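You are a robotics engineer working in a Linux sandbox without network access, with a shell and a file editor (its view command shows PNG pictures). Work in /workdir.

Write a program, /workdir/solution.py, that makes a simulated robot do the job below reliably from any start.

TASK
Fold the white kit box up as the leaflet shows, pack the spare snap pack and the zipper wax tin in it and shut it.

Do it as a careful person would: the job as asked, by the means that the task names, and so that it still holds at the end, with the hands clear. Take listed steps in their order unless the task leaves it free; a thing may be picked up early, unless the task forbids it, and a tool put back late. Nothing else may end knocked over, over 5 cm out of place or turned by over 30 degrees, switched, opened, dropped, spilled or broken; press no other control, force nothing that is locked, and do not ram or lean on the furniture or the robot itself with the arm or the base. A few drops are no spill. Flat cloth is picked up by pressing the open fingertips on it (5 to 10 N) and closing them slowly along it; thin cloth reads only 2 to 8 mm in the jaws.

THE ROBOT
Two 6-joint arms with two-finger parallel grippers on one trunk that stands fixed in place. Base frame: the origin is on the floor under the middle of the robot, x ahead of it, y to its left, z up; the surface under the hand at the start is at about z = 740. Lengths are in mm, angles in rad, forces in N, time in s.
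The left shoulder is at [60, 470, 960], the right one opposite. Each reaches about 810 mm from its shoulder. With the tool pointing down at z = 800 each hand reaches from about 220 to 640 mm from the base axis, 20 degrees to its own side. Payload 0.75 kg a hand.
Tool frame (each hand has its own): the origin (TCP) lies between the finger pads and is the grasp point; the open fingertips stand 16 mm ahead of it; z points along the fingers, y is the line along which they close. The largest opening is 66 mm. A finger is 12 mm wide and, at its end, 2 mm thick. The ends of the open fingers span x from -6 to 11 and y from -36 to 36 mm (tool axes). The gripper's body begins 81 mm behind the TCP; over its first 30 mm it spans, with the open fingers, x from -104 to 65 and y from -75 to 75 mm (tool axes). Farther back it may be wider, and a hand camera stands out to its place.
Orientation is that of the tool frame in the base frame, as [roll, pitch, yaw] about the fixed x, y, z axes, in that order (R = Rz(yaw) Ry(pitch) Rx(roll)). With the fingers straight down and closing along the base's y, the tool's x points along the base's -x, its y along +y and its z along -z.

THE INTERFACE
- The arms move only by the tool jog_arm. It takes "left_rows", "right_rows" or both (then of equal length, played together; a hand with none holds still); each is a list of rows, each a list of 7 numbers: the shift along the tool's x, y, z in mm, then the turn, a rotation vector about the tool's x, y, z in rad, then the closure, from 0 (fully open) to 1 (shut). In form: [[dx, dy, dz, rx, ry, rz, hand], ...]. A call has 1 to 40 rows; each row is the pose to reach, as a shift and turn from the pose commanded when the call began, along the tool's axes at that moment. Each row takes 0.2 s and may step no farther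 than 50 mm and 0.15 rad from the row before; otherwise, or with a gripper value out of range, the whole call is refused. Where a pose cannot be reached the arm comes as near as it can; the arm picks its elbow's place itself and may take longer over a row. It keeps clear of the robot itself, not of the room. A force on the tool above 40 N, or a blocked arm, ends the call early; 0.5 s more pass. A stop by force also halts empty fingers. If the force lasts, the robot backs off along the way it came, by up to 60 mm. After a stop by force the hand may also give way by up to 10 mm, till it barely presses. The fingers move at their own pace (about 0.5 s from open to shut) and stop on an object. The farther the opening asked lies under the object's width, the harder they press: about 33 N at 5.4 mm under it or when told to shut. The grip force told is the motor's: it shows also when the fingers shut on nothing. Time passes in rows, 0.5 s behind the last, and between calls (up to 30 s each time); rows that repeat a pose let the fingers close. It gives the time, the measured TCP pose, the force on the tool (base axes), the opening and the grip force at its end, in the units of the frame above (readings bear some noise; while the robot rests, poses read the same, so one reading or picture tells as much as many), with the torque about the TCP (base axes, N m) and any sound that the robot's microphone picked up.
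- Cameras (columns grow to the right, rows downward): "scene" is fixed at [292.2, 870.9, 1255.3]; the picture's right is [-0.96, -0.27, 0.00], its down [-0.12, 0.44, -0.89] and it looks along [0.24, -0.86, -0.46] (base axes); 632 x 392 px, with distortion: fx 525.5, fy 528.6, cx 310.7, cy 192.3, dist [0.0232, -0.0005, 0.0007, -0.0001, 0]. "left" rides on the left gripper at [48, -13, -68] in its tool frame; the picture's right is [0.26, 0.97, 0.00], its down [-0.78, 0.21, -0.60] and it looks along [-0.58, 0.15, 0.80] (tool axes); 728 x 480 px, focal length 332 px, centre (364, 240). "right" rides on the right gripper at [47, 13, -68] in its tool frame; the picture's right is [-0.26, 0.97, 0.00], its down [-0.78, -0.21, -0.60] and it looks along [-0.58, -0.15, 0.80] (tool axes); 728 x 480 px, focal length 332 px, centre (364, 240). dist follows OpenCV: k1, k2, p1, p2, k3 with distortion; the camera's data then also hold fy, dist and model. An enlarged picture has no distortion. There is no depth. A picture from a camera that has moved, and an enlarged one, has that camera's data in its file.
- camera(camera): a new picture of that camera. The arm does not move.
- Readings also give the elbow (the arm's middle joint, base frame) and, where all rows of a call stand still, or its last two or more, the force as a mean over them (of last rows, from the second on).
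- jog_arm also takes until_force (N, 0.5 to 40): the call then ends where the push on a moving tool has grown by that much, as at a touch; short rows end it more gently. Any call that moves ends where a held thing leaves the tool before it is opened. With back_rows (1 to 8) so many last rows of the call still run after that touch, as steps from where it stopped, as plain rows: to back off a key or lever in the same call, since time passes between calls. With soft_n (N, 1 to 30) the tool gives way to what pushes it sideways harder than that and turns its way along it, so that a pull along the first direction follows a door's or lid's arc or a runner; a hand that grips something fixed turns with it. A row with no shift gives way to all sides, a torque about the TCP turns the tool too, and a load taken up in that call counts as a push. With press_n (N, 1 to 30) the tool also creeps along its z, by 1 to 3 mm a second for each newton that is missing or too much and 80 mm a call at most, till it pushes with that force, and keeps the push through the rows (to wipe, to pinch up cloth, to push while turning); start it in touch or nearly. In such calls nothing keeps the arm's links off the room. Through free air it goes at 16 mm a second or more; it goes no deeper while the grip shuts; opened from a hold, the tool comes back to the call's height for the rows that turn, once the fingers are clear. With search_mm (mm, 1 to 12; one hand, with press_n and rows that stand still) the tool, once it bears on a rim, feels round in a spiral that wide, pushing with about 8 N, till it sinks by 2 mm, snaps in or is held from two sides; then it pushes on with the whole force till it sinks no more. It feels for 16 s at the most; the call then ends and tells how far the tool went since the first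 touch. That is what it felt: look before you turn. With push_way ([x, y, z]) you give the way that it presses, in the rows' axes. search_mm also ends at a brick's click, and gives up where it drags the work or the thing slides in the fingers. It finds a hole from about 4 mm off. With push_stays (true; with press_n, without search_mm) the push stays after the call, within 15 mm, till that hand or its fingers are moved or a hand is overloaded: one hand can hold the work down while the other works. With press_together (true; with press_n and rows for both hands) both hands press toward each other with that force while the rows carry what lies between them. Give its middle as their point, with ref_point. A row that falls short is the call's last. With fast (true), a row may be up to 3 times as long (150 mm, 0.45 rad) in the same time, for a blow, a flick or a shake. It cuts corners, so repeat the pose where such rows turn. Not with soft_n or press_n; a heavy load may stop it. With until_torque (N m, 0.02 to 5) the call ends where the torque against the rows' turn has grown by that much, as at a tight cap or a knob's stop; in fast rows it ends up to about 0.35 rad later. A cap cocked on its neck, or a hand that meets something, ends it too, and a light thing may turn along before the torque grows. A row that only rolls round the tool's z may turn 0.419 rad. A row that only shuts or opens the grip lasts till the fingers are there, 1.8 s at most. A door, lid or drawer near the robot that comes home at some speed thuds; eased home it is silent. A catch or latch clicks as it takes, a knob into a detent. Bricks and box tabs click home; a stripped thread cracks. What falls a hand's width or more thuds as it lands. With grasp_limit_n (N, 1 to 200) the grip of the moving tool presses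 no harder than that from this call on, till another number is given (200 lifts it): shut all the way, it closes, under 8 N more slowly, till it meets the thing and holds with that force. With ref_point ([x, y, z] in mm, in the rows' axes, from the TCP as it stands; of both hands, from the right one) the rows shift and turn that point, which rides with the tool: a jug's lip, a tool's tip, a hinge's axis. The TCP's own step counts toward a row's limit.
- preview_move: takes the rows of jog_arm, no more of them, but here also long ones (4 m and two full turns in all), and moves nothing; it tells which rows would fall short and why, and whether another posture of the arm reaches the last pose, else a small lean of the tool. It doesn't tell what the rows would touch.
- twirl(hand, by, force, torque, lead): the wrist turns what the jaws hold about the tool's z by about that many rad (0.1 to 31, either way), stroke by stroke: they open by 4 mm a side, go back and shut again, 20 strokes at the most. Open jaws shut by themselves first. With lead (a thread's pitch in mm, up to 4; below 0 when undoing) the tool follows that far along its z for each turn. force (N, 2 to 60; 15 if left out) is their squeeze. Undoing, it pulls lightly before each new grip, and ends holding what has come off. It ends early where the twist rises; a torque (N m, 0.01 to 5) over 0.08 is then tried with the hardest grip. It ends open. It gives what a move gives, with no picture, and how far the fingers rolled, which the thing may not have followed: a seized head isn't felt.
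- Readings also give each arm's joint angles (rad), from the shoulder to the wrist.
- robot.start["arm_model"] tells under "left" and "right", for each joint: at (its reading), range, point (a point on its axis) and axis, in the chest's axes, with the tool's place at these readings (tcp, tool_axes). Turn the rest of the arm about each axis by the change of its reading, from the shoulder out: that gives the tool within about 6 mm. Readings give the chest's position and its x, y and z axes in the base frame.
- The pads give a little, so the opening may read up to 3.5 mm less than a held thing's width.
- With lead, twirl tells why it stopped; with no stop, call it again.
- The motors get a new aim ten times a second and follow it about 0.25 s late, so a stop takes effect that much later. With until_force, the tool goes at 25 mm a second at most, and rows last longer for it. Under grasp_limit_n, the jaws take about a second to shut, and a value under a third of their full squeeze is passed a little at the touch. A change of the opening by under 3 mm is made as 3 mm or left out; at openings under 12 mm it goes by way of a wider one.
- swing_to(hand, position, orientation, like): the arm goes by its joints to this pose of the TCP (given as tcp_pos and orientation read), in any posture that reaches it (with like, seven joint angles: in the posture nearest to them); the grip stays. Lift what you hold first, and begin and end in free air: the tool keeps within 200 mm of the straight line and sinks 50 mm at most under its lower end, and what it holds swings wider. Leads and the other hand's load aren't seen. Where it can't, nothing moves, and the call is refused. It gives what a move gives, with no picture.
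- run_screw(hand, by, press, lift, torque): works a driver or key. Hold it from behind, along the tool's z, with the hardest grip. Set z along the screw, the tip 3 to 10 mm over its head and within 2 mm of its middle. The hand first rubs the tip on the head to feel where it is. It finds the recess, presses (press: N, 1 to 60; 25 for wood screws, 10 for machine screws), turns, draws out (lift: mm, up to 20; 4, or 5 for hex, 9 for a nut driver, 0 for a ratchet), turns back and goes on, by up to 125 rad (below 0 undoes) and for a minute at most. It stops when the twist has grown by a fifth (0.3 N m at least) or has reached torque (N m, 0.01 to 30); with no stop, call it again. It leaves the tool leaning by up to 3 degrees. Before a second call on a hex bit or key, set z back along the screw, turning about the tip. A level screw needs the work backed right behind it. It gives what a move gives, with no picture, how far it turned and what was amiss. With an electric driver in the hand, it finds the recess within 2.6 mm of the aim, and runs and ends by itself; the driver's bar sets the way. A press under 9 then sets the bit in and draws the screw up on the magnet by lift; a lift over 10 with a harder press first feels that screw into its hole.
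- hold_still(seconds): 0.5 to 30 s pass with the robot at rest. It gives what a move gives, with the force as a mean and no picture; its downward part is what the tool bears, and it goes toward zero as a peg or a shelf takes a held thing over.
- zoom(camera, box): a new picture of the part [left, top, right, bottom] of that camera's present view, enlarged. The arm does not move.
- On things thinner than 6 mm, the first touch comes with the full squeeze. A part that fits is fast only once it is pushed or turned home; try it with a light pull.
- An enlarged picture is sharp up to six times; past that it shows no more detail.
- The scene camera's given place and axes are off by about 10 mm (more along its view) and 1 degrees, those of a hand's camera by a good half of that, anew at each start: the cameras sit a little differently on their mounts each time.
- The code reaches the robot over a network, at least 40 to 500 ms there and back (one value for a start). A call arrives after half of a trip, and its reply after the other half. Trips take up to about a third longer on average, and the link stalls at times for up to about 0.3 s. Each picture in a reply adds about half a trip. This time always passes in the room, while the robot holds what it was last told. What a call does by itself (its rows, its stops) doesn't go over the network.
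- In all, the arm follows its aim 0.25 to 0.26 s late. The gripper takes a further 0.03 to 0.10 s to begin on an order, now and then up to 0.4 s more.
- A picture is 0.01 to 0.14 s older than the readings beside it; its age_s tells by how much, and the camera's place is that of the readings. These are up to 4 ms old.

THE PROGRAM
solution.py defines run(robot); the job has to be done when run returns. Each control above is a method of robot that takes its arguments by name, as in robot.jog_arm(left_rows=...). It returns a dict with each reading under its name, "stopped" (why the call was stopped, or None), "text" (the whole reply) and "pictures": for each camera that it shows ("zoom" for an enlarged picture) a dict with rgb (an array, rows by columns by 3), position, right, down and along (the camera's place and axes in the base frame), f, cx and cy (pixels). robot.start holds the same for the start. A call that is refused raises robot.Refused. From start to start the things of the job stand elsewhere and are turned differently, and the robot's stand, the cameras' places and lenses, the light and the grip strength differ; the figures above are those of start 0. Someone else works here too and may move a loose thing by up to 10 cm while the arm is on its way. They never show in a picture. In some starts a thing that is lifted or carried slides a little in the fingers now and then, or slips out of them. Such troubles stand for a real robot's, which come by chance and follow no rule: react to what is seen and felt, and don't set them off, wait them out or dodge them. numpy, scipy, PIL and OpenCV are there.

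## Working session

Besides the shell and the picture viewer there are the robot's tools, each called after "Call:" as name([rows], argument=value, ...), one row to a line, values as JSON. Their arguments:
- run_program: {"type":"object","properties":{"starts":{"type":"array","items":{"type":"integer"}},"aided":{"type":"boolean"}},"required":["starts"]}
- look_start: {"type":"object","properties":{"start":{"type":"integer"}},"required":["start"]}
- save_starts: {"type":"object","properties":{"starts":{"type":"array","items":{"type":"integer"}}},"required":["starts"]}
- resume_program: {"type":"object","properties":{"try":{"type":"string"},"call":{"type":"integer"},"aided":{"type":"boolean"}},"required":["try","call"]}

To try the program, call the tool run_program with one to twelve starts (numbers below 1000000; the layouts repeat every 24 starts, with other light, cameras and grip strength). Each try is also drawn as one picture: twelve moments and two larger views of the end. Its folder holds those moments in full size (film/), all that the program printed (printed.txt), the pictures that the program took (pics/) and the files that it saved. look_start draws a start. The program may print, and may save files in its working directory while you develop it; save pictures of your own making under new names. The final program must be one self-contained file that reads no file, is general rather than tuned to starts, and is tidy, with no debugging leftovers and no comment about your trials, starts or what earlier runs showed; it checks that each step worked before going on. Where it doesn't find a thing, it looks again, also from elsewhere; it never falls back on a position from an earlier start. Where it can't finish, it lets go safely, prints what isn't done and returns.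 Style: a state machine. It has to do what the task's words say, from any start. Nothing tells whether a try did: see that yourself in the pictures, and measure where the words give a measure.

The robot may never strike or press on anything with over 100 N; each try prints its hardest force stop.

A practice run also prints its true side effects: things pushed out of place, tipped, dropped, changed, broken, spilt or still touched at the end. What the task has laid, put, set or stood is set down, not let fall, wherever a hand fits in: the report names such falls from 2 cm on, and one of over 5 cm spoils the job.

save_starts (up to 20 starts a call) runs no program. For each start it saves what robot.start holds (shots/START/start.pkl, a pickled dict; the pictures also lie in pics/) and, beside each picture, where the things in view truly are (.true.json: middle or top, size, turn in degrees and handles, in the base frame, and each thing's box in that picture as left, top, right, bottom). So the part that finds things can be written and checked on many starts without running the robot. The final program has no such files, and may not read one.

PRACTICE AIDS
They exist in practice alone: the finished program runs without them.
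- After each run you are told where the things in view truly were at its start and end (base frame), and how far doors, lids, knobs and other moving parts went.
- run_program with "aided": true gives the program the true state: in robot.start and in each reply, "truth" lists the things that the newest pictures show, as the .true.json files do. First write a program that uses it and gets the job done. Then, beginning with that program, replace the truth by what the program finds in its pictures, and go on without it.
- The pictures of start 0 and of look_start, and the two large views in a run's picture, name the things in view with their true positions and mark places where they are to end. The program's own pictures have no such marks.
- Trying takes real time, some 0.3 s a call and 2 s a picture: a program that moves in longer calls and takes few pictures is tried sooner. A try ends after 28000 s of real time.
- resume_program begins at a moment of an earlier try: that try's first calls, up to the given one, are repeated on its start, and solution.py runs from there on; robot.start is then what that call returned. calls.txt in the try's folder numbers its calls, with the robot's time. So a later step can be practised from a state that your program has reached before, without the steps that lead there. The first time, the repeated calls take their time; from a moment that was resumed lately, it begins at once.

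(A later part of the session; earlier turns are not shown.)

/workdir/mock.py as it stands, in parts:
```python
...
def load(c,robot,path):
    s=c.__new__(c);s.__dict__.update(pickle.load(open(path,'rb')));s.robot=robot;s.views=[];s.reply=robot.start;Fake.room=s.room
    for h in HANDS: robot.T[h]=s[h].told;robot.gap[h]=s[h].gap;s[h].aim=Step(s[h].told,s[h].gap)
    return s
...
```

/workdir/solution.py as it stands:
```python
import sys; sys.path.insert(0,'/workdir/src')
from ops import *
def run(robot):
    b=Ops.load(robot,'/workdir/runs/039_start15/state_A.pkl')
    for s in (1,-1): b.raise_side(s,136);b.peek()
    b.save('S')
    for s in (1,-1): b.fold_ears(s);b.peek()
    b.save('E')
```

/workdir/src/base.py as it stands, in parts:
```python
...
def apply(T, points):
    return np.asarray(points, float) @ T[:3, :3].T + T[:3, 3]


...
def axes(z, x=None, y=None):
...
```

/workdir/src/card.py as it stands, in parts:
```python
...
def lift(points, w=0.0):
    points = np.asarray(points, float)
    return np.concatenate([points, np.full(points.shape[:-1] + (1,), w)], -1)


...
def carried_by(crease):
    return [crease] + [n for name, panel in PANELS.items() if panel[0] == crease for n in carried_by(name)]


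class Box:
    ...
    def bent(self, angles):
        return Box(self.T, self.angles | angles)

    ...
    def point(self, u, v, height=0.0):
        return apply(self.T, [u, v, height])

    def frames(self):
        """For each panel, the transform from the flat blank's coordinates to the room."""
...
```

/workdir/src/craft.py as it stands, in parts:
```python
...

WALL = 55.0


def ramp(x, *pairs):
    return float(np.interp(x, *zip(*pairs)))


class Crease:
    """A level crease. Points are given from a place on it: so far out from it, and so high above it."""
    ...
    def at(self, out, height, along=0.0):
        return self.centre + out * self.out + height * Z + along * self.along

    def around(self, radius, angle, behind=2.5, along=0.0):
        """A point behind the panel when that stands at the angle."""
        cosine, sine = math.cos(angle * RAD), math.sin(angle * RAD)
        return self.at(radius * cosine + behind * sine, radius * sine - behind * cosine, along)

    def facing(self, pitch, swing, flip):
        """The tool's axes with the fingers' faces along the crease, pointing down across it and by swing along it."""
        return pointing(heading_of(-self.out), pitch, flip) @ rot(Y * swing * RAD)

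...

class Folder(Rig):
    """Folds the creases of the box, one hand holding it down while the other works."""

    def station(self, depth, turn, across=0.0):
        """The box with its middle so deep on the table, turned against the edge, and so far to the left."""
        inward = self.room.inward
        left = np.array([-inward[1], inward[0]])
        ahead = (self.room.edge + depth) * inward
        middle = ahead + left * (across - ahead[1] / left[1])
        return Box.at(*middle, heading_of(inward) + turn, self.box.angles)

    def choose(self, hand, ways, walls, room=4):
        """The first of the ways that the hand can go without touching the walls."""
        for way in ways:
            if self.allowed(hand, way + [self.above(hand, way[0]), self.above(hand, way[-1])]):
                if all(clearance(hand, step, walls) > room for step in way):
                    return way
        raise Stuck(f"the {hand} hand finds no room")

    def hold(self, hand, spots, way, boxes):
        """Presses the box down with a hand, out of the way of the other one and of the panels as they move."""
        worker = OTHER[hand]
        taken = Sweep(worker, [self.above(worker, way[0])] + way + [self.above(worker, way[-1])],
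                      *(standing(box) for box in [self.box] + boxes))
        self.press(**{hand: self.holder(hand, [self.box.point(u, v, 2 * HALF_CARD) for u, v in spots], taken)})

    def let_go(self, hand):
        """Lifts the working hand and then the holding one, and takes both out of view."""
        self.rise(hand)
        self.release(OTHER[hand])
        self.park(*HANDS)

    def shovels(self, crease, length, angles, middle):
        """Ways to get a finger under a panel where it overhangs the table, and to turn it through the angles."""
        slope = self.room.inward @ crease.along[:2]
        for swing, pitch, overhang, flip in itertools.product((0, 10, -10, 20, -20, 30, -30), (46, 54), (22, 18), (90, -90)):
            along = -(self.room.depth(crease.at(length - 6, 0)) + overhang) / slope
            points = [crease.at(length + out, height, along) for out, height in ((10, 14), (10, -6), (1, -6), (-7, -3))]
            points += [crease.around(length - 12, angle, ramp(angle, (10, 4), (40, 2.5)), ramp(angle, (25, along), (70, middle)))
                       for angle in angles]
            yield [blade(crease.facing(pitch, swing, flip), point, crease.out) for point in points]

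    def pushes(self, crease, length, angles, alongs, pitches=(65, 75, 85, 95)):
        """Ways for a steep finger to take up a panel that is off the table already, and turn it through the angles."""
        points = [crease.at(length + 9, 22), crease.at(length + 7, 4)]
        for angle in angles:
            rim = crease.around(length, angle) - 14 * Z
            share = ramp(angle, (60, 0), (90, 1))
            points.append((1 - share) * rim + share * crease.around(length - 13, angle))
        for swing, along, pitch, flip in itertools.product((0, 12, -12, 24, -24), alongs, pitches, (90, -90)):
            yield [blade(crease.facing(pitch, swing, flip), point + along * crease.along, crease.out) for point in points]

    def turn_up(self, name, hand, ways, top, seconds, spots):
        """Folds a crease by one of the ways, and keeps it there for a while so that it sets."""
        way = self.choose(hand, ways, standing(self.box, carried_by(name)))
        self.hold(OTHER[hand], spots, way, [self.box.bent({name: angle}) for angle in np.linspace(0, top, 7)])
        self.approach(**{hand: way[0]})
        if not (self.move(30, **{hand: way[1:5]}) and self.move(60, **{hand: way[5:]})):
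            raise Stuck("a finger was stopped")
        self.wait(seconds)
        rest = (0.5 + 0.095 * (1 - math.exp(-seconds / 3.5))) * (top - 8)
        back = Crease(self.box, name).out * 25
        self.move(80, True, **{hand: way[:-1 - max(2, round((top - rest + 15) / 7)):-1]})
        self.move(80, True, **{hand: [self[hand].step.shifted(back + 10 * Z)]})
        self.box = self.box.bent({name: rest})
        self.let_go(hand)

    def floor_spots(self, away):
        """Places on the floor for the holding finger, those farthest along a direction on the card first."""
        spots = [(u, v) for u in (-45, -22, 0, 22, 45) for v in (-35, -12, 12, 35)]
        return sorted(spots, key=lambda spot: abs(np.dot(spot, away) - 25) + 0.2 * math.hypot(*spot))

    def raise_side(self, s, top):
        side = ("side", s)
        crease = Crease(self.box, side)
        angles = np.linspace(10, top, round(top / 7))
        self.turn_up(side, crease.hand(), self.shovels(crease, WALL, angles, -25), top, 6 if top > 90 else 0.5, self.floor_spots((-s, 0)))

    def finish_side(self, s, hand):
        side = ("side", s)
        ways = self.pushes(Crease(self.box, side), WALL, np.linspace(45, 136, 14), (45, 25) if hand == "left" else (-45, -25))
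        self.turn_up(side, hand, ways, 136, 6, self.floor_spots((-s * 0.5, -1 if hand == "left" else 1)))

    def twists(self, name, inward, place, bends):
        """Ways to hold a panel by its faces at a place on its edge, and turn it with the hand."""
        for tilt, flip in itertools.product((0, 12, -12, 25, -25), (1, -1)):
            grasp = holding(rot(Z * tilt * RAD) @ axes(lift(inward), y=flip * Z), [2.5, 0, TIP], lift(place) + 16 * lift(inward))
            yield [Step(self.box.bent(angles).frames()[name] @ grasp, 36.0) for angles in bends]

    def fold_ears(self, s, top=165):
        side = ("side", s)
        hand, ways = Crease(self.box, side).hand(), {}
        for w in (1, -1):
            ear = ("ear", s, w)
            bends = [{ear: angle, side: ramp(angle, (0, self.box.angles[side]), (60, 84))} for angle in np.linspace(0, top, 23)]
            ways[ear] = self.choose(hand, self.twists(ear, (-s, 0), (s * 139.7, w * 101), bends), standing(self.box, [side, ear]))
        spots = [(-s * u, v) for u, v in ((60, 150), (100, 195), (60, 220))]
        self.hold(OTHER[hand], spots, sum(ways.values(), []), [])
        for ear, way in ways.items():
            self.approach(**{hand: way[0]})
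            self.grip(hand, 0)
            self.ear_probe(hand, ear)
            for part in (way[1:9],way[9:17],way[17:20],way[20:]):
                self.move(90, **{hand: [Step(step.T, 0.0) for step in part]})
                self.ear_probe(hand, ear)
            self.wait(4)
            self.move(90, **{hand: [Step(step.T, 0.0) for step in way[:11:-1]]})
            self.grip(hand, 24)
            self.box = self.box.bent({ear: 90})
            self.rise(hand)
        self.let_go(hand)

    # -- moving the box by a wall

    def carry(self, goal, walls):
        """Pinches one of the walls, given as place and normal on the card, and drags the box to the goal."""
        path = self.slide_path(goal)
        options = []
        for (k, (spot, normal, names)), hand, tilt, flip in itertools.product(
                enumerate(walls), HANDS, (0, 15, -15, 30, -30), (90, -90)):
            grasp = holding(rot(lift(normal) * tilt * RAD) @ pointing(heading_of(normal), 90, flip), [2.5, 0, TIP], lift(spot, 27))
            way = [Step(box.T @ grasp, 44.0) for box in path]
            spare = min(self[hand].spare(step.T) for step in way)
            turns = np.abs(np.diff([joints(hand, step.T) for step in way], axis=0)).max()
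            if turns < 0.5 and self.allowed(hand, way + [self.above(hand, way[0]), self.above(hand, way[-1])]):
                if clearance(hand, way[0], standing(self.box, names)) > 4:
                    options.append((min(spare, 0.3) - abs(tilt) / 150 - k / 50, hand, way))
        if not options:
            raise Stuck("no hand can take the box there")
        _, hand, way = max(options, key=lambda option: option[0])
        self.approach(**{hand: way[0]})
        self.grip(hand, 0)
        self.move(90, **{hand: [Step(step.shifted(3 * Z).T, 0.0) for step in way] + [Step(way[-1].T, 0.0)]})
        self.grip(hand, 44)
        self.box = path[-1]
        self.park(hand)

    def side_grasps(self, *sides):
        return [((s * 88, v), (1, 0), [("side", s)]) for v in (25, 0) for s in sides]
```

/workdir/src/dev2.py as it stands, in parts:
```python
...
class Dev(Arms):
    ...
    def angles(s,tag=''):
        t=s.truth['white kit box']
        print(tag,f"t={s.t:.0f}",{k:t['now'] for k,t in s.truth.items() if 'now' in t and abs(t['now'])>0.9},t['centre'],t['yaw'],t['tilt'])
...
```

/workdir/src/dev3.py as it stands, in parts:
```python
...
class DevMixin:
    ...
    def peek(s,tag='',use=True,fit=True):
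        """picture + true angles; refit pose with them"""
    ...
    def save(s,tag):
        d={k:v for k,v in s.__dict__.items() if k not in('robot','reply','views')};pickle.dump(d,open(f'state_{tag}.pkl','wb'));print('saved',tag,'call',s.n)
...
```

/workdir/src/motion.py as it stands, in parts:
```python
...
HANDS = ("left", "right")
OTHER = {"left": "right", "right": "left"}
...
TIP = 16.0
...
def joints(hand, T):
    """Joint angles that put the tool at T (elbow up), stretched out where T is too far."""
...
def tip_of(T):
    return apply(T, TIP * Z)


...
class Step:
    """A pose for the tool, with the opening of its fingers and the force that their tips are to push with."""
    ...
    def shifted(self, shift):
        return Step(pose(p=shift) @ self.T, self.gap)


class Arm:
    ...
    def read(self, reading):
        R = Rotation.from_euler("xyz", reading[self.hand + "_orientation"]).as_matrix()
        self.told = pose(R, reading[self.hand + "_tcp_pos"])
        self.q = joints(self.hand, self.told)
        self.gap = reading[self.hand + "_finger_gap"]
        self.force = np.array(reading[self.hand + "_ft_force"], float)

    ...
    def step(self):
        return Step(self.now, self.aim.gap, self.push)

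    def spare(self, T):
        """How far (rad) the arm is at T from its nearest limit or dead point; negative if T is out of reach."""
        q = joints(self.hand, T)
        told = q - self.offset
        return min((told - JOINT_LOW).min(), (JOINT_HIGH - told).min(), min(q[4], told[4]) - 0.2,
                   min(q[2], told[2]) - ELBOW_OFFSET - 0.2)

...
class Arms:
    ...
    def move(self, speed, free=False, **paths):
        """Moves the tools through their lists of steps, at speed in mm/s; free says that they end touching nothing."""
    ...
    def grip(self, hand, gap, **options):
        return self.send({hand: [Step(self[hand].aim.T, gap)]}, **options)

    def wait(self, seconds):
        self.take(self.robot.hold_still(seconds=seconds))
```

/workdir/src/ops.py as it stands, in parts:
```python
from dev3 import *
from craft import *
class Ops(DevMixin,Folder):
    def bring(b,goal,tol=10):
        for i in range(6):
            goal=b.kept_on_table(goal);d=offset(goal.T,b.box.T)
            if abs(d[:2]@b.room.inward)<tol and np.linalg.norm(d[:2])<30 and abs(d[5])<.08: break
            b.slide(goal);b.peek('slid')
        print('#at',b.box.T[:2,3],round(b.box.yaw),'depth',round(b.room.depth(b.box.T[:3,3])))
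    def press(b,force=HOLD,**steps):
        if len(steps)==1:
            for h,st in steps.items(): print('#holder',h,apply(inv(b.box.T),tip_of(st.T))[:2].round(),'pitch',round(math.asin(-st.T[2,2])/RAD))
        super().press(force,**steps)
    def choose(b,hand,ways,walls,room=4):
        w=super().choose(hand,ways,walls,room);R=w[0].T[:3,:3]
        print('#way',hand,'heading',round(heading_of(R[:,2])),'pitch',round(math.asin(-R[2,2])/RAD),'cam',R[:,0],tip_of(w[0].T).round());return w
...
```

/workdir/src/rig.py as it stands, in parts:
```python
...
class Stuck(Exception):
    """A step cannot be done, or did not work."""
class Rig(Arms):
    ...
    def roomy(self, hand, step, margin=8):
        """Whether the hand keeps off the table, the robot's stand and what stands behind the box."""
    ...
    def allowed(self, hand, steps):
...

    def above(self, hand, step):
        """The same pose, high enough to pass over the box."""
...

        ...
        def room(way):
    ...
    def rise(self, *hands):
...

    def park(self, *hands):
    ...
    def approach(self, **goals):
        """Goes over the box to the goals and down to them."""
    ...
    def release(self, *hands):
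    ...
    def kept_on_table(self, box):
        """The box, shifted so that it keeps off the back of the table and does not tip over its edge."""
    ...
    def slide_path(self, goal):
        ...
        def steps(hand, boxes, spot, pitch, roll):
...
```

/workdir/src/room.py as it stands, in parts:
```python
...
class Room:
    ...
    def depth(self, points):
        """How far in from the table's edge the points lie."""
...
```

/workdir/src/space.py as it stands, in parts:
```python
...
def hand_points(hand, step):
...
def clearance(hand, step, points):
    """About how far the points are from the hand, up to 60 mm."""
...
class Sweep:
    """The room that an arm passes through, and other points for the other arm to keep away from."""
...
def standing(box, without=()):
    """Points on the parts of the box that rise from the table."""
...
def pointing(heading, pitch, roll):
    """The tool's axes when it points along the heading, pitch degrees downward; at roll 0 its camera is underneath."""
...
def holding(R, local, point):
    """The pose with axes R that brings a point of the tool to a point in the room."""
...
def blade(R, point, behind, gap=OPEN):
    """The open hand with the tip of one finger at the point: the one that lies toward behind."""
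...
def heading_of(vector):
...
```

```bash
cd /workdir; cat > t10.py <<'E'
import sys; sys.path.insert(0,'/workdir/src')
from ops import *
class R: start={}
b=Ops.load(R,'/workdir/runs/039_start15/state_A.pkl')
print(b.box.T[:3,3],b.box.yaw,b.room.edge,b.room.back)
b.box=b.box.bent({('side',1):78,('side',-1):78})
for w in (-1,):
  for s in (1,-1):
    hand='left' if s<0 else 'right'
    side, ear = ("side", s), ("ear", s, w)
    bends = [{ear: angle, side: ramp(angle, (0, b.box.angles[side]), (60, 84))} for angle in np.linspace(0, 165, 23)]
    for way in b.twists(ear,(-s,0),(s*139.7,w*101),bends):
        print(w,s,round(min(b[hand].spare(x.T) for x in way),2),all(b.roomy(hand,x) for x in way),round(min(clearance(hand,x,standing(b.box,[side,ear])) for x in way)),np.round(joints(hand,way[0].T),2).tolist(),np.round(joints(hand,way[-1].T),2).tolist())
E
python t10.py
```

```text
[311.3  41.1 740. ] -86.52043903968988 261.66761908287685 365.33238091712315
-1 1 -0.05 False 52 [1.16, 0.47, 1.89, 0.17, 0.6, 0.97] [1.06, 0.62, 1.58, 0.08, 0.86, -2.45]
-1 1 0.38 False 52 [1.17, 0.46, 1.9, 0.17, 0.6, -2.16] [1.05, 0.63, 1.56, 0.08, 0.87, 0.68]
-1 1 -0.02 True 55 [1.06, 0.53, 1.79, 0.41, 0.8, 0.7] [1.13, 0.55, 1.74, -0.17, 0.62, -2.2]
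-1 1 0.34 True 56 [1.07, 0.52, 1.8, 0.41, 0.8, -2.44] [1.12, 0.56, 1.72, -0.17, 0.63, 0.93]
-1 1 -0.06 False 41 [1.26, 0.44, 1.97, -0.26, 0.48, 1.44] [1.0, 0.72, 1.39, 0.21, 1.12, -2.58]
-1 1 0.26 False 45 [1.27, 0.43, 1.97, -0.27, 0.48, -1.68] [0.99, 0.74, 1.37, 0.21, 1.13, 0.56]
-1 1 -0.04 False 26 [0.98, 0.64, 1.65, 0.55, 1.04, 0.55] [1.21, 0.52, 1.87, -0.7, 0.47, -1.64]
-1 1 -0.03 True 46 [0.99, 0.63, 1.66, 0.55, 1.04, -2.59] [1.2, 0.52, 1.86, -0.68, 0.47, 1.47]
-1 1 -0.07 False 22 [1.38, 0.45, 2.02, -0.83, 0.51, 2.07] [0.95, 0.87, 1.15, 0.32, 1.42, -2.64]
-1 1 0.22 False 32 [1.39, 0.45, 2.02, -0.84, 0.51, -1.05] [0.94, 0.89, 1.12, 0.31, 1.43, 0.5]
-1 -1 0.26 False 52 [-1.13, 0.3, 2.19, -0.18, 0.46, 2.1] [-0.98, 0.44, 1.91, -0.08, 0.7, -0.72]
-1 -1 -0.09 False 52 [-1.12, 0.31, 2.18, -0.18, 0.46, -1.02] [-0.99, 0.43, 1.93, -0.08, 0.69, 2.42]
-1 -1 0.18 False 45 [-1.26, 0.29, 2.24, 0.42, 0.38, 1.42] [-0.91, 0.53, 1.76, -0.24, 0.94, -0.54]
-1 -1 -0.12 False 41 [-1.25, 0.29, 2.24, 0.41, 0.39, -1.69] [-0.91, 0.52, 1.78, -0.24, 0.93, 2.59]
-1 -1 0.21 False 56 [-1.01, 0.36, 2.11, -0.48, 0.64, 2.48] [-1.07, 0.39, 2.04, 0.24, 0.5, -1.08]
-1 -1 -0.01 False 55 [-1.0, 0.37, 2.1, -0.48, 0.65, -0.65] [-1.08, 0.38, 2.05, 0.25, 0.49, 2.05]
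-1 -1 0.3 False 32 [-1.41, 0.33, 2.26, 0.99, 0.5, 0.75] [-0.84, 0.66, 1.58, -0.34, 1.21, -0.45]
-1 -1 -0.13 False 22 [-1.4, 0.32, 2.26, 0.98, 0.5, -2.37] [-0.85, 0.64, 1.6, -0.34, 1.2, 2.69]
-1 -1 -0.16 False 46 [-0.91, 0.46, 2.0, -0.63, 0.88, 2.68] [-1.17, 0.37, 2.15, 0.91, 0.41, -1.8]
-1 -1 -0.18 False 26 [-0.9, 0.47, 1.99, -0.63, 0.89, -0.46] [-1.18, 0.38, 2.16, 0.93, 0.41, 1.31]
```

```bash
cd /workdir; python - <<'E'
s=open('src/craft.py').read()
s=s.replace('''    def twists(self, name, inward, place, bends):''','''    def twists(self, name, inward, places, bends):''')
s=s.replace('''for tilt, flip in itertools.product((0, 12, -12, 25, -25), (1, -1)):
            grasp''','''for place, tilt, flip in itertools.product(places, (0, 10, -10, 18, -18), (1, -1)):
            grasp''')
s=s.replace('''ways[ear] = self.choose(hand, self.twists(ear, (-s, 0), (s * 139.7, w * 101), bends), standing''','''places = [(s * 139.7, w * v) for v in (101, 94, 87)]
            ways[ear] = self.choose(hand, self.twists(ear, (-s, 0), places, bends), standing''')
open('src/craft.py','w').write(s)
E
python mock.py 15; python - <<'E'
import sys,pickle; sys.path.insert(0,'/workdir/src')
from ops import *
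R=pickle.load(open('/workdir/rooms.pkl','rb'))
print([(n,round(R[n].edge),round(R[n].edge+R[n].back)) for n in range(24)])
E
```

```text
#way right heading 108 pitch 45 cam [-1.  -0.2  0.1] [242. -90. 779.]
#holder left [-20. -10.] pitch 58
#way left heading -103 pitch 53 cam [-1.   0.   0.1] [243. 161. 775.]
#holder right [19. 12.] pitch 58
#way right heading 93 pitch 74 cam [-1.  -0.1  0. ] [420. -49. 777.]
#way right heading 143 pitch 66 cam [ 0.9  0.1 -0.3] [214. -62. 778.]
#holder left [-61. 148.] pitch 85
#way left heading -87 pitch 74 cam [-1.  -0.1  0. ] [409. 144. 777.]
15 STUCK the left hand finds no room
[(0, 310, 675), (1, 260, 600), (2, 260, 636), (3, 261, 615), (4, 175, 621), (5, 258, 624), (6, 258, 617), (7, 258, 618), (8, 258, 621), (9, 256, 633), (10, 310, 710), (11, 260, 624), (12, 253, 627), (13, 260, 660), (14, 312, 650), (15, 264, 624), (16, 261, 609), (17, 306, 657), (18, -120, 178), (19, 255, 624), (20, 306, 684), (21, 308, 681), (22, 258, 621), (23, 256, 636)]
```

```bash
cd /workdir; cat > t10.py <<'E'
import sys; sys.path.insert(0,'/workdir/src')
from ops import *
class R: start={}
b=Ops.load(R,'/workdir/runs/039_start15/state_A.pkl')
b.box=b.box.bent({('side',1):78,('side',-1):78})
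for w in (-1,):
  for s in (-1,):
    hand='left' if s<0 else 'right'
    side, ear = ("side", s), ("ear", s, w)
    bends = [{ear: angle, side: ramp(angle, (0, b.box.angles[side]), (60, 84))} for angle in np.linspace(0, 165, 23)]
    for way in b.twists(ear,(-s,0),[(s*139.7,w*v) for v in (101,87)],bends):
        bad=[]
        for k,x in enumerate(way):
            p=hand_points(hand,x);d=np.minimum(188-p[:,0],842-p[:,2]);i=d.argmax()
            if d[i]>0: bad.append((k,round(d[i]),apply(inv(x.T),p[i]).round().tolist()))
        print(w,s,round(min(b[hand].spare(x.T) for x in way),2),max(bad,key=lambda x:x[1],default=None),[x[0] for x in bad])
E
python t10.py
```

```text
-1 -1 0.26 (1, 16, [-23.0, -37.0, -39.0]) [0, 1, 2, 3, 4, 5, 6, 7, 8, 9]
-1 -1 -0.09 (3, 17, [26.0, 39.0, -34.0]) [0, 1, 2, 3, 4, 5, 6, 7, 8, 9]
-1 -1 0.18 (0, 21, [-23.0, -37.0, -39.0]) [0, 1, 2, 3, 4, 5, 6, 7, 8, 9, 10]
-1 -1 -0.11 (2, 24, [26.0, 39.0, -34.0]) [0, 1, 2, 3, 4, 5, 6, 7, 8, 9, 10]
-1 -1 0.26 (2, 9, [-23.0, -37.0, -39.0]) [0, 1, 2, 3, 4, 5, 6, 7, 8]
-1 -1 -0.03 (4, 11, [26.0, 39.0, -34.0]) [0, 1, 2, 3, 4, 5, 6, 7, 8, 9]
-1 -1 0.22 (0, 28, [-23.0, -37.0, -39.0]) [0, 1, 2, 3, 4, 5, 6, 7, 8, 9, 10]
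-1 -1 -0.13 (0, 28, [28.0, 42.0, -40.0]) [0, 1, 2, 3, 4, 5, 6, 7, 8, 9, 10]
-1 -1 0.04 (4, 4, [-23.0, -37.0, -39.0]) [2, 3, 4, 5, 6, 7, 19, 20, 21]
-1 -1 0.02 (4, 6, [28.0, 42.0, -40.0]) [2, 3, 4, 5, 6, 7, 8, 15, 16, 17, 18, 19, 20, 21, 22]
-1 -1 0.27 (2, 8, [-26.0, -44.0, -46.0]) [0, 1, 2, 3, 4, 5, 6, 7, 8]
-1 -1 -0.08 (4, 10, [28.0, 42.0, -40.0]) [0, 1, 2, 3, 4, 5, 6, 7, 8, 9]
-1 -1 0.18 (1, 16, [-26.0, -44.0, -46.0]) [0, 1, 2, 3, 4, 5, 6, 7, 8, 9, 10]
-1 -1 -0.11 (3, 17, [28.0, 42.0, -40.0]) [0, 1, 2, 3, 4, 5, 6, 7, 8, 9, 10]
-1 -1 0.23 (3, 2, [-26.0, -44.0, -46.0]) [3, 4]
-1 -1 -0.02 (5, 3, [28.0, 42.0, -40.0]) [3, 4, 5, 6, 7, 8]
-1 -1 0.21 (1, 22, [-26.0, -44.0, -46.0]) [0, 1, 2, 3, 4, 5, 6, 7, 8, 9, 10]
-1 -1 -0.12 (3, 22, [28.0, 42.0, -40.0]) [0, 1, 2, 3, 4, 5, 6, 7, 8, 9, 10]
-1 -1 0.01 (19, 10, [66.0, -26.0, -63.0]) [16, 17, 18, 19, 20, 21, 22]
-1 -1 -0.0 (16, 8, [-108.0, 0.0, -90.0]) [14, 15, 16, 17, 18, 19, 20, 21, 22]
```

```bash
cd /workdir; python - <<'E'
s=open('src/craft.py').read()
s=s.replace('''            yield [Step(self.box.bent(angles).frames()[name] @ grasp, 36.0) for angles in bends]''','''            way = [Step(self.box.bent(angles).frames()[name] @ grasp, 0.0) for angles in bends]
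            yield [Step(way[0].T, 30.0)] + way[1:]''')
s=s.replace('''self.move(90, **{hand: [Step(step.T, 0.0) for step in part]})''','self.move(90, **{hand: part})')
s=s.replace('''self.move(90, **{hand: [Step(step.T, 0.0) for step in way[:11:-1]]})''','self.move(90, **{hand: way[:11:-1]})')
open('src/craft.py','w').write(s)
E
python mock.py 15
```

```text
#way right heading 108 pitch 45 cam [-1.  -0.2  0.1] [242. -90. 779.]
#holder left [-20. -10.] pitch 58
#way left heading -103 pitch 53 cam [-1.   0.   0.1] [243. 161. 775.]
#holder right [19. 12.] pitch 58
#way right heading 93 pitch 74 cam [-1.  -0.1  0. ] [420. -49. 777.]
#way right heading 126 pitch 71 cam [ 1.   0.1 -0.2] [214. -62. 778.]
#holder left [-61. 148.] pitch 85
#way left heading -87 pitch 74 cam [-1.  -0.1  0. ] [409. 144. 777.]
#way left heading -136 pitch 66 cam [ 1.  -0.  -0.3] [202. 132. 778.]
#holder right [ 60. 153.] pitch 75
15 ok 120 calls 217 s; cpu 3
```

Call:
resume_program(try="039_start15", call=60, aided=true)

```text
start 15: the program crashed; ended at 297 s after 86 calls; force stops 0; side effects: none; picture: runs/041_start15/film.png
truly, at the start (base frame, mm): white kit box middle [457.0, 19.0, 741.0], turned 12.0 degrees; spare snap pack middle [515.0, -270.0, 749.0], turned -14.0 degrees; white kit box inside top [457.0, 21.0, 743.0], turned 12.0 degrees; zipper wax tin middle [335.0, -247.0, 749.0], turned 66.0 degrees; white kit box left back ear middle [326.0, 86.0, 741.0], turned to 0.0 degrees (shut 90.0, open 0.0); white kit box left side middle [345.0, -4.0, 741.0], turned to 0.0 degrees (shut 90.0, open 0.0); white kit box left lid wing middle [318.0, 180.0, 741.0], turned to 0.0 degrees (shut 90.0, open 0.0); white kit box left front ear middle [365.0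, -95.0, 741.0], turned to -0.0 degrees (shut 90.0, open 0.0); white kit box back wall middle [437.0, 112.0, 741.0], turned to -0.0 degrees (shut 90.0, open 0.0); white kit box lid middle [419.0, 199.0, 741.0], turned to 0.0 degrees (shut 90.0, open 0.0); white kit box front wall middle [476.0, -73.0, 741.0], turned to -0.0 degrees (shut 90.0, open 0.0); white kit box wall top middle [483.0, -103.0, 741.0], turned to -0.0 degrees (shut 90.0, open 0.0); white kit box inner wall middle [489.0, -133.0, 741.0], turned to -0.0 degrees (shut 90.0, open 0.0); white kit box lid flap middle [401.0, 281.0, 741.0], turned to 0.0 degrees (shut 90.0, open 0.0); white kit box right back ear middle [549.0, 134.0, 741.0], turned to 0.0 degrees (shut 90.0, open 0.0); white kit box right side middle [569.0, 43.0, 741.0], turned to 0.0 degrees (shut 90.0, open 0.0)
truly, at the end (base frame, mm): white kit box middle [315.0, 43.0, 742.0], turned -80.0 degrees; spare snap pack middle [515.0, -270.0, 749.0], turned -14.0 degrees; white kit box inside top [316.0, 43.0, 743.0], turned -80.0 degrees; zipper wax tin middle [335.0, -247.0, 749.0], turned 66.0 degrees; white kit box left side middle [299.0, 133.0, 769.0], turned to 78.1 degrees (shut 90.0, open 0.0); white kit box left back ear middle [390.0, 149.0, 769.0], turned to -0.2 degrees (shut 90.0, open 0.0); white kit box left front ear middle [208.0, 118.0, 768.0], turned to -0.2 degrees (shut 90.0, open 0.0); white kit box right side middle [330.0, -50.0, 769.0], turned to 75.5 degrees (shut 90.0, open 0.0); white kit box right front ear middle [264.0, -32.0, 776.0], turned to 91.4 degrees (shut 90.0, open 0.0); white kit box left lid wing middle [481.0, 175.0, 742.0], turned to 0.1 degrees (shut 90.0, open 0.0); white kit box right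 back ear middle [389.0, -11.0, 776.0], turned to 88.4 degrees (shut 90.0, open 0.0); white kit box back wall middle [408.0, 58.0, 742.0], turned to -1.0 degrees (shut 90.0, open 0.0); white kit box front wall middle [222.0, 27.0, 741.0], turned to -0.1 degrees (shut 90.0, open 0.0); white kit box lid middle [495.0, 73.0, 741.0], turned to 0.7 degrees (shut 90.0, open 0.0); white kit box wall top middle [191.0, 22.0, 741.0], turned to -0.0 degrees (shut 90.0, open 0.0); white kit box inner wall middle [161.0, 16.0, 741.0], turned to 0.0 degrees (shut 90.0, open 0.0)
truly, parts that move: white kit box left back ear turns from 90 (shut) to 0 (open) degrees: 0 at the start, -0.2 to 0.1 on the way, -0.2 at the end; white kit box left side turns from 90 (shut) to 0 (open) degrees: 0 at the start, 0 to 134.2 on the way, 78.1 at the end; white kit box left lid wing turns from 90 (shut) to 0 (open) degrees: 0 at the start, 0 to 0.1 on the way, 0.1 at the end; white kit box left front ear turns from 90 (shut) to 0 (open) degrees: -0 at the start, -0.2 to -0 on the way, -0.2 at the end; white kit box back wall turns from 90 (shut) to 0 (open) degrees: -0 at the start, -3.9 to 0.6 on the way, -1 at the end; white kit box lid turns from 90 (shut) to 0 (open) degrees: 0 at the start, 0 to 2.9 on the way, 0.7 at the end; white kit box front wall turns from 90 (shut) to 0 (open) degrees: -0 at the start, -0.3 to -0 on the way, -0.1 at the end; white kit box wall top turns from 90 (shut) to 0 (open) degrees: -0 at the start, -0 to -0 on the way, -0 at the end
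#way right heading 108 pitch 45 cam [-1.  -0.2  0.1] [242. -90. 779.]
#holder left [-20. -10.] pitch 58
 #80 t=165 s+=75 moved [4.2 7.8 4.3] fit 0.75 tilt 0
#way left heading -96 pitch 45 cam [-1.  -0.   0.1] [247. 167. 779.]
#holder right [19. 12.] pitch 75
 #101 t=213 s-=78 s+=75 moved [ 0.4 -4.6 -0.1] fit 0.74 tilt 0
saved S call 101
#way right heading 98 pitch 75 cam [-1.  -0.1  0. ] [431. -37. 777.]
#way right heading 98 pitch 75 cam [1.  0.1 0. ] [226. -65. 777.]
#holder left [-61. 148.] pitch 85
   ear -1.1 side 74.0 gap 1.7 [0.1 1.4 4.1]
   ear 59.0 side 83.8 gap 1.7 [-9.2 -9.9  0.9]
   ear 119.1 side 83.9 gap 1.7 [ 5.2 10.4 -5.1]
   ear 140.8 side 83.8 gap 1.7 [ 2.9  7.5 -3.7]
   ear 158.8 side 81.9 gap 2.0 [ 7.1 10.8 -3.5]
   ear 3.4 side 76.6 gap 2.0 [-0.5 -4.9  9.9]
   ear 61.0 side 83.8 gap 1.7 [-3.5 -5.2  0.6]
   ear 121.0 side 82.5 gap 2.0 [-0.2 -3.9  0.6]
   ear 144.2 side 81.9 gap 2.0 [ 8.1 11.5 -5.2]
   ear 162.2 side 80.6 gap 2.0 [ 5.7  9.1 -5.1]
 #146 t=297 back=-1 s-=78 s+=76 e+-=91 e++=88 moved [ 1.5 -3.5  1.3] fit 0.66 tilt 0
#way left heading -81 pitch 78 cam [-1.  -0.2  0. ] [405. 150. 778.]
Traceback (most recent call last):
  File "solution.py", line 7, in run
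    for s in (1,-1): b.fold_ears(s);b.peek()
                     ~~~~~~~~~~~^^^
  File "/workdir/src/craft.py", line 137, in fold_ears
    ways[ear] = self.choose(hand, self.twists(ear, (-s, 0), places, bends), standing(self.box, [side, ear]))
                ~~~~~~~~~~~^^^^^^^^^^^^^^^^^^^^^^^^^^^^^^^^^^^^^^^^^^^^^^^^^^^^^^^^^^^^^^^^^^^^^^^^^^^^^^^^^
  File "/workdir/src/ops.py", line 15, in choose
    w=super().choose(hand,ways,walls,room);R=w[0].T[:3,:3]
  File "/workdir/src/craft.py", line 57, in choose
    raise Stuck(f"the {hand} hand finds no room")
rig.Stuck: the left hand finds no room
```

```bash
cd /workdir
python - <<'E'
s=open('src/craft.py').read()
a=s.index('class Folder')
new='''class Folder(Rig):
    """Folds the creases of the box, one hand holding it down while the other works."""

    # -- placing the box for a step

    def station(self, depth, turn, across=0.0):
        """The box with its middle so deep on the table, turned against the edge, and so far to the left."""
        inward = self.room.inward
        left = np.array([-inward[1], inward[0]])
        ahead = (self.room.edge + depth) * inward
        middle = ahead + left * (across - ahead[1] / left[1])
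        return self.kept_on_table(Box.at(*middle, heading_of(inward) + turn, self.box.angles))

    def stations(self, depths, turns, acrosses):
        """All such places, those that are made of the first of each list first."""
        ranked = sorted(itertools.product(*map(enumerate, (depths, turns, acrosses))), key=lambda picks: sum(k for k, _ in picks))
        return (self.station(*(value for _, value in picks)) for picks in ranked)

    def imagine(self, box, plan):
        """What plan gives with the box lying so, or None if it finds no way."""
        trial = copy.copy(self)
        trial.box = box
        try:
            return plan(trial)
        except Stuck:
            return None

    def arrange(self, plan, *places):
        """Gives what plan makes of the box, after moving the box to one of the places if that is needed."""
        for _ in range(5):
            if found := self.imagine(self.box, plan):
                return found
            goal = next((box for box in self.stations(*places) if self.imagine(box, plan)), None)
            if goal is None:
                raise Stuck("there is no place on the table where the hands have room for it")
            self.carry(goal)
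            self.look()
        raise Stuck("the box does not get to where the hands need it")

    def drags(self, path):
        """Ways to pinch a standing wall and take the box along the path, each with how good it is."""
        walls = [((s * 88, v), (1, 0), [("side", s), ("ear", s, 1), ("ear", s, -1)])
                 for v in (0, 25, -25) for s in (1, -1) if self.box.angles["side", s] > 60]
        for (k, (spot, normal, names)), hand, tilt, flip in itertools.product(
                enumerate(walls), HANDS, (0, 15, -15, 30, -30), (90, -90)):
            grasp = holding(rot(lift(normal) * tilt * RAD) @ pointing(heading_of(normal), 90, flip), [2.5, 0, TIP], lift(spot, 27))
            way = [Step(box.T @ grasp, 0.0) for box in path]
            way = [Step(way[0].T, 44.0)] + way + [Step(way[-1].T, 30.0)]
            spare = min(self[hand].spare(step.T) for step in way)
            turns = np.abs(np.diff([joints(hand, step.T) for step in way], axis=0)).max()
            if turns < 0.5 and self.allowed(hand, way + [self.above(hand, way[0]), self.above(hand, way[-1])]):
                if clearance(hand, way[0], standing(self.box, names[:1])) > 4:
                    yield min(spare, 0.3) - abs(tilt) / 150 - k / 100, hand, way

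    def carry(self, goal):
        """Drags the box by a wall toward the goal, as far as one hand can take it."""
        path = self.slide_path(goal)
        while not (options := list(self.drags(path))):
            if len(path) <= 2:
                raise Stuck("no hand can take the box there")
            path = path[:max(2, len(path) * 3 // 4)]
        _, hand, way = max(options, key=lambda option: option[0])
        self.approach(**{hand: way[0]})
        self.grip(hand, 0)
        self.move(90, **{hand: [step.shifted(3 * Z) for step in way[1:-1]] + way[-2:-1]})
        self.grip(hand, way[-1].gap)
        self.box = path[-1]
        self.park(hand)

    # -- one hand holds, the other works

    def choose(self, hand, ways, walls, room=4):
        """The first of the ways that the hand can go without touching the walls."""
        for way in ways:
            if self.allowed(hand, way + [self.above(hand, way[0]), self.above(hand, way[-1])]):
                if all(clearance(hand, step, walls) > room for step in way):
                    return way
        raise Stuck(f"the {hand} hand finds no room")

    def helper(self, worker, spots, way, bends):
        """How the other hand can hold the box down, out of the way of the worker and of the panels as they move."""
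        taken = Sweep(worker, [self.above(worker, way[0])] + way + [self.above(worker, way[-1])],
                      *(standing(self.box.bent(angles)) for angles in [{}] + bends))
        return {OTHER[worker]: self.holder(OTHER[worker], [self.box.point(u, v, 2 * HALF_CARD) for u, v in spots], taken)}

    def let_go(self, hand):
        """Lifts the working hand and then the holding one, and takes both out of view."""
        self.rise(hand)
        self.release(OTHER[hand])
        self.park(hand)
        self.park(OTHER[hand])

    def floor_spots(self, away):
        """Places on the floor for the holding finger, those that lie a little along a direction on the card first."""
        spots = [(u, v) for u in (-45, -22, 0, 22, 45) for v in (-35, -12, 12, 35)]
        return sorted(spots, key=lambda spot: abs(np.dot(spot, away) - 25) + 0.2 * math.hypot(*spot))

    def scoops(self, crease, length, span):
        """Places along a panel's edge where it overhangs the table, with points that lead a finger under it there."""
        slope = self.room.inward @ crease.along[:2]
        for overhang in (22, 18, 30):
            along = -(self.room.depth(crease.at(length - 6, 0)) + overhang) / math.copysign(max(abs(slope), 0.1), slope)
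            if span[0] < along < span[1] and abs(slope) > 0.5:
                yield along, [crease.at(length + out, height, along) for out, height in ((10, 14), (10, -6), (1, -6), (-7, -3))]

    def shovels(self, crease, length, span, angles, middle):
        """Ways to get a finger under a panel and to turn it through the angles."""
        for swing, pitch, (along, points), flip in itertools.product(
                SWINGS, (46, 54), self.scoops(crease, length, span), (90, -90)):
            points = points + [crease.around(length - 12, angle, ramp(angle, (10, 4), (40, 2.5)), ramp(angle, (25, along), (70, middle)))
                               for angle in angles]
            yield [blade(crease.facing(pitch, swing, flip), point, crease.out) for point in points]

    # -- the sides and their ears

    def plan_side(self, s):
        side = ("side", s)
        crease = Crease(self.box, side)
        ways = self.shovels(crease, WALL, (-95, 50), np.linspace(10, 136, 19), -25)
        way = self.choose(crease.hand(), ways, standing(self.box, carried_by(side)))
        bends = [{side: angle} for angle in np.linspace(0, 136, 7)]
        return crease.hand(), way, self.helper(crease.hand(), self.floor_spots((-s, 0)), way, bends)

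    def raise_side(self, s):
        hand, way, holder = self.arrange(lambda rig: rig.plan_side(s), (45, 52, 38), (-90, -95, -85), (50, 20, 80))
        self.press(**holder)
        self.approach(**{hand: way[0]})
        self.work(30, hand, way[1:5])
        self.work(60, hand, way[5:])
        self.wait(6)
        self.move(80, True, **{hand: way[:-12:-1]})
        self.move(80, True, **{hand: [self[hand].step.shifted(Crease(self.box, ("side", s)).out * 25 + 10 * Z)]})
        self.box = self.box.bent({("side", s): 77})
        self.let_go(hand)

    def work(self, speed, hand, way):
        if not self.move(speed, **{hand: way}):
            raise Stuck("a finger was stopped")

    def twists(self, name, inward, places, bends):
        """Ways to hold a panel by its faces at a place on its edge, and turn it with the hand."""
        for place, tilt, flip in itertools.product(places, (0, 10, -10, 18, -18), (1, -1)):
            grasp = holding(rot(Z * tilt * RAD) @ axes(lift(inward), y=flip * Z), [2.5, 0, TIP], lift(place) + 16 * lift(inward))
            way = [Step(self.box.bent(angles).frames()[name] @ grasp, 0.0) for angles in bends]
            yield [Step(way[0].T, 30.0)] + way[1:]

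    def plan_ears(self, s, ends):
        side = ("side", s)
        hand, ways = Crease(self.box, side).hand(), {}
        for w in ends:
            ear = ("ear", s, w)
            bends = [{ear: angle, side: ramp(angle, (0, self.box.angles[side]), (60, 84))}
                     for angle in np.linspace(self.box.angles[ear], 167, 23)]
            places = [(s * 139.7, w * v) for v in (101, 94, 87)]
            ways[ear] = self.choose(hand, self.twists(ear, (-s, 0), places, bends), standing(self.box, [side, ear]))
        spots = [(-s * u, v) for u, v in ((60, 150), (100, 195), (60, 220))]
        return hand, ways, self.helper(hand, spots, sum(ways.values(), []), [])

    def fold_ears(self, s, ends=(1, -1)):
        turns = [-90 + s * turn for turn in (8, 14, 2)]
        hand, ways, holder = self.arrange(lambda rig: rig.plan_ears(s, ends), (55, 45), turns, (40, 10, 70))
        self.press(**holder)
        for ear, way in ways.items():
            self.approach(**{hand: way[0]})
            self.grip(hand, 0)
            self.work(90, hand, way[1:])
            self.wait(4)
            self.work(90, hand, way[:11:-1])
            self.grip(hand, 24)
            self.box = self.box.bent({ear: 90})
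            self.rise(hand)
        self.let_go(hand)

    # -- the front wall and its roll

    def rolls(self):
        """Ways for one finger to raise the front wall and roll its upper part in, while the other backs the wall."""
        crease = Crease(self.box, "front")
        for swing, (along, points), flip in itertools.product(SWINGS, self.scoops(crease, 116, (-72, 72)), (90, -90)):
            way = [blade(crease.facing(46, swing, flip), point, -crease.out, 0.0) for point in points]
            for front, roll, radius, pitch, gap in ROLL:
                T = self.box.bent({"front": front, "top": roll / 2, "inner": roll / 2}).frames()["inner"]
                tip = apply(T, [ramp(front, (20, along), (70, 0)), -128.35 - radius, -2.5])
                way.append(blade(crease.facing(pitch, swing, flip), tip, -crease.out, gap))
            yield way

    def plan_front(self):
        hand = Crease(self.box, "front").hand()
        moving = carried_by("front") + [("ear", s, -1) for s in (1, -1)]
        way = self.choose(hand, self.rolls(), standing(self.box, moving))
        bends = [{"front": front, "top": roll / 2, "inner": roll / 2} for front, roll, *_ in ROLL]
        return hand, way, self.helper(hand, [(u, v) for v in (35, 45) for u in (10, 30, -10)], way, bends)

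    def roll_front(self):
        hand, way, holder = self.arrange(lambda rig: rig.plan_front(), (48, 42, 54), (0, 6, -6), (0, 30, -30))
        self.press(**holder)
        self.approach(**{hand: way[0]})
        self.work(30, hand, way[1:5])
        for k in range(5, len(way), 2):
            self.work(45, hand, way[k:k + 2])
            self.probe(hand, way[k:k + 2][-1])
        self.grip(hand, 0)
        self.probe(hand, way[-1])
        self.grip(hand, 30)
        self.box = self.box.bent({"front": 90, "top": 90, "inner": 90})
        self.let_go(hand)
'''
s=s[:a]+new
s=s.replace('''WALL = 55.0
''','''WALL = 55.0
SWINGS = (0, 10, -10, 20, -20, 30, -30)
# The front wall's angle, that of its roll, where on the inner wall the upper finger bears, the hand's pitch, its opening.
ROLL = [(5, 2, 44, 46, 0), (12, 6, 42, 46, 0), (22, 12, 40, 44, 0), (34, 19, 38, 40, 0), (46, 26, 36, 36, 16),
        (58, 33, 34, 34, 44), (70, 40, 33, 34, 58), (80, 47, 33, 35, 60), (88, 55, 33, 38, 56), (90, 66, 33, 47, 53),
        (90, 80, 33, 59, 50), (90, 95, 33, 71, 47), (90, 110, 34, 81, 44), (90, 125, 35, 88, 40), (90, 140, 36, 90, 34),
        (90, 155, 37, 90, 26), (90, 168, 38, 90, 18)]
''')
open('src/craft.py','w').write(s)
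s=open('src/ops.py').read()
a=s.index('    def choose')
s=s[:a]+'''    def approach(b,**goals):
        for hand,g in goals.items():
            R=g.T[:3,:3];print('#to',hand,'heading',round(heading_of(R[:,2])),'pitch',round(math.asin(-R[2,2])/RAD),'cam',R[:,0],tip_of(g.T).round())
        super().approach(**goals)
    def carry(b,goal):
        print('#carry',goal.T[:2,3],round(goal.yaw));super().carry(goal)
    def look(b,*a,**k): b.peek('look')
    def probe(b,hand,step=None):
        keep=b.box;F=b[hand].force;b.peek('   probe',False,False);print('       gap',b[hand].gap,'F',F,'err',None if step is None else b[hand].tip-tip_of(step.T))
'''
s=s.replace('''        if len(steps)==1:
            for h,st in steps.items(): print('#holder',h,apply(inv(b.box.T),tip_of(st.T))[:2].round(),'pitch',round(math.asin(-st.T[2,2])/RAD))
''','''        if len(steps)==1:
            for h,st in steps.items(): print('#holder',h,apply(inv(b.box.T),tip_of(st.T))[:2].round())
''')
open('src/ops.py','w').write(s)
E
cat > solution.py <<'E'
import sys; sys.path.insert(0,'/workdir/src')
from ops import *
def run(robot):
    b=Ops.load(robot,'/workdir/runs/041_start15/state_S.pkl')
    for s in (-1,1): b.fold_ears(s);b.peek()
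    b.save('E')
    b.carry(b.station(48,0,0));b.peek();b.save('B')
    b.roll_front();b.peek();b.save('R')
E
python mock.py 15; python - <<'E'
import sys; sys.path.insert(0,'/workdir/src')
from ops import *
box=Box.at(0,0,0);c=Crease(box,'front')
for front,roll,radius,pitch,gap in ROLL:
    T=box.bent({"front":front,"top":roll/2,"inner":roll/2}).frames()['inner'];I=apply(T,[0,-128.35-radius,-2.5])-c.centre
    O=I-(gap+2)*np.array([0,math.sin(pitch*RAD),math.cos(pitch*RAD)]);print(front,roll,I[1:],O[1:],round(np.linalg.norm(O)),round(math.atan2(O[2],-O[1])/RAD))
E
```

```text
#carry [319.3  40. ] -98
#to right heading -82 pitch 90 cam [ 1.   0.1 -0. ] [325. -43. 767.]
#holder right [ 59. 152.]
#to right heading 107 pitch 85 cam [-1.  -0.3 -0. ] [462. -40. 753.]
#to left heading -98 pitch 78 cam [-1.   0.1  0. ] [435. 119. 778.]
#to left heading -98 pitch 78 cam [ 1.  -0.1  0. ] [230. 148. 778.]
#holder left [-62. 151.]
#to left heading -43 pitch 85 cam [-0.7 -0.7 -0. ] [478.  80. 753.]
#to right heading 82 pitch 75 cam [-1.   0.1 -0. ] [408. -70. 777.]
#to right heading 133 pitch 67 cam [ 1.  -0.1 -0.3] [204. -41. 778.]
#carry [309.7   0. ] 0
#to right heading -98 pitch 90 cam [-1.   0.1 -0. ] [285. -44. 767.]
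15 STUCK there is no place on the table where the hands have room for it
5 2 [-105.4    8.4] [-106.9    7. ] 107 4
12 6 [-101.    23.8] [-102.4   22.4] 105 12
22 12 [-91.5  44. ] [-92.9  42.6] 102 25
34 19 [-75.3  64.2] [-76.6  62.7] 99 39
46 26 [-55.2  78.8] [-65.7  64.2] 92 44
58 33 [-32.8  87.1] [-58.6  49. ] 76 40
70 40 [-9.9 90.2] [-43.4  40.5] 59 43
80 47 [ 9.9 88.5] [-25.7  37.8] 46 56
88 55 [25.8 82.9] [-9.9 37.2] 38 75
90 66 [32.8 76.3] [-7.4 38.8] 40 79
90 80 [36.4 68.3] [-8.2 41.5] 42 79
90 95 [38.  59.1] [-8.3 43.2] 44 79
90 110 [38.3 49.6] [-7.1 42.4] 43 80
90 125 [36.  40.1] [-5.9 38.6] 39 81
90 140 [31.4 31.3] [-4.6 31.3] 32 82
90 155 [24.4 24. ] [-3.6 24. ] 24 82
90 168 [17.  19.1] [-3.  19.1] 19 81
```

```bash
cd /workdir; python - <<'E'
s=open('src/craft.py').read()
a=s.index('ROLL = ');b=s.index('def ramp')
s=s[:a]+'''ROLL = [(5, 2, 44, 46, 0), (12, 6, 42, 46, 0), (22, 12, 40, 44, 0), (34, 19, 38, 40, 0), (46, 26, 36, 36, 16),
        (58, 33, 34, 34, 44), (70, 40, 33, 34, 58), (80, 47, 33, 35, 58), (88, 55, 33, 37, 52), (90, 66, 33, 46, 49),
        (90, 80, 33, 58, 46), (90, 95, 33, 70, 43), (90, 110, 34, 81, 41), (90, 125, 35, 88, 38), (90, 140, 36, 90, 32),
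        (90, 155, 37, 90, 25), (90, 168, 38, 90, 17)]


'''+s[b:]
open('src/craft.py','w').write(s)
E
cat > t10.py <<'E'
import sys; sys.path.insert(0,'/workdir/src')
from ops import *
class R: start={}
b=Ops.load(R,'/workdir/runs/041_start15/state_S.pkl')
b.box=b.box.bent({('ear',s,w):90 for s in (1,-1) for w in (1,-1)})
b.box=b.station(48,0,0)
hand='right'
moving = carried_by("front") + [("ear", s, -1) for s in (1, -1)]
W=standing(b.box,moving)
for way in list(b.rolls())[:24:]:
    print([k for k,x in enumerate(way) if b[hand].spare(x.T)<=0],[k for k,x in enumerate(way) if not b.roomy(hand,x)],[k for k,x in enumerate(way) if clearance(hand,x,W)<=4],tip_of(way[2].T),way[2].T[:3,0])
E
python t10.py
```

```text
[] [0, 1, 2, 3, 4, 5, 6] [] [ 242.2 -184.4  734.7] [-1.  0. -0.]
[] [0, 1, 2, 3, 4, 5] [] [ 237.2 -184.4  734.7] [ 1. -0. -0.]
[] [0, 1, 2, 3, 4, 5, 6] [] [ 246.2 -184.4  734.7] [-1.  0. -0.]
[] [0, 1, 2, 3, 4, 5] [] [ 241.2 -184.4  734.7] [ 1. -0. -0.]
[] [1, 2, 3] [] [ 242.1 -184.1  734.4] [-1.  -0.1  0.1]
[14] [0, 1, 2, 3, 4, 5, 6, 9, 10, 11, 12] [] [ 237.2 -184.1  734.4] [ 1.  -0.1  0.1]
[] [1, 2, 3] [] [ 246.1 -184.1  734.4] [-1.  -0.1  0.1]
[14] [0, 1, 2, 3, 4, 5, 6, 9, 10, 11, 12] [] [ 241.2 -184.1  734.4] [ 1.  -0.1  0.1]
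[14] [0, 1, 2, 3, 4, 5, 6] [] [ 242.1 -184.7  735. ] [-1.   0.1 -0.1]
[] [0, 1, 2, 3, 4, 5] [] [ 237.2 -184.7  735. ] [ 1.   0.1 -0.1]
[14] [0, 1, 2, 3, 4, 5, 6] [] [ 246.1 -184.7  735. ] [-1.   0.1 -0.1]
[] [0, 1, 2, 3, 4, 5] [] [ 241.2 -184.7  735. ] [ 1.   0.1 -0.1]
[] [1, 2, 3] [] [ 242.  -183.8  734.1] [-0.9 -0.2  0.2]
[3, 4, 5, 14] [0, 1, 2, 3, 4, 5, 6, 7, 8, 9, 10, 11, 12, 13, 14, 17, 18, 19, 20] [] [ 237.3 -183.8  734.1] [ 0.9 -0.2  0.2]
[] [1, 2, 3] [] [ 246.  -183.8  734.1] [-0.9 -0.2  0.2]
[14] [0, 1, 2, 3, 4, 5, 6, 7, 8, 9, 10, 11, 12, 13, 14, 17, 18, 19, 20] [] [ 241.3 -183.8  734.1] [ 0.9 -0.2  0.2]
[14] [0, 1, 2, 3, 4, 5, 6, 7] [] [ 242.  -185.   735.3] [-0.9  0.2 -0.2]
[] [0, 1, 2, 3, 4] [] [ 237.3 -185.   735.3] [ 0.9  0.2 -0.2]
[14] [0, 1, 2, 3, 4, 5, 6, 7] [] [ 246.  -185.   735.3] [-0.9  0.2 -0.2]
[] [0, 1, 2, 3, 4] [] [ 241.3 -185.   735.3] [ 0.9  0.2 -0.2]
[] [1, 2, 3, 4] [] [ 241.8 -183.5  733.8] [-0.9 -0.3  0.4]
[9, 10] [0, 1, 2, 3, 4, 5, 6, 7, 8, 9, 10, 11, 12, 13, 14, 15, 16, 17, 18, 19, 20] [] [ 237.5 -183.5  733.8] [ 0.9 -0.3  0.4]
[] [1, 2, 3, 4] [] [ 245.8 -183.5  733.8] [-0.9 -0.3  0.4]
[9, 10] [0, 1, 2, 3, 4, 5, 6, 7, 8, 9, 10, 11, 12, 13, 14, 15, 16, 17, 18, 19, 20] [] [ 241.5 -183.5  733.8] [ 0.9 -0.3  0.4]
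```

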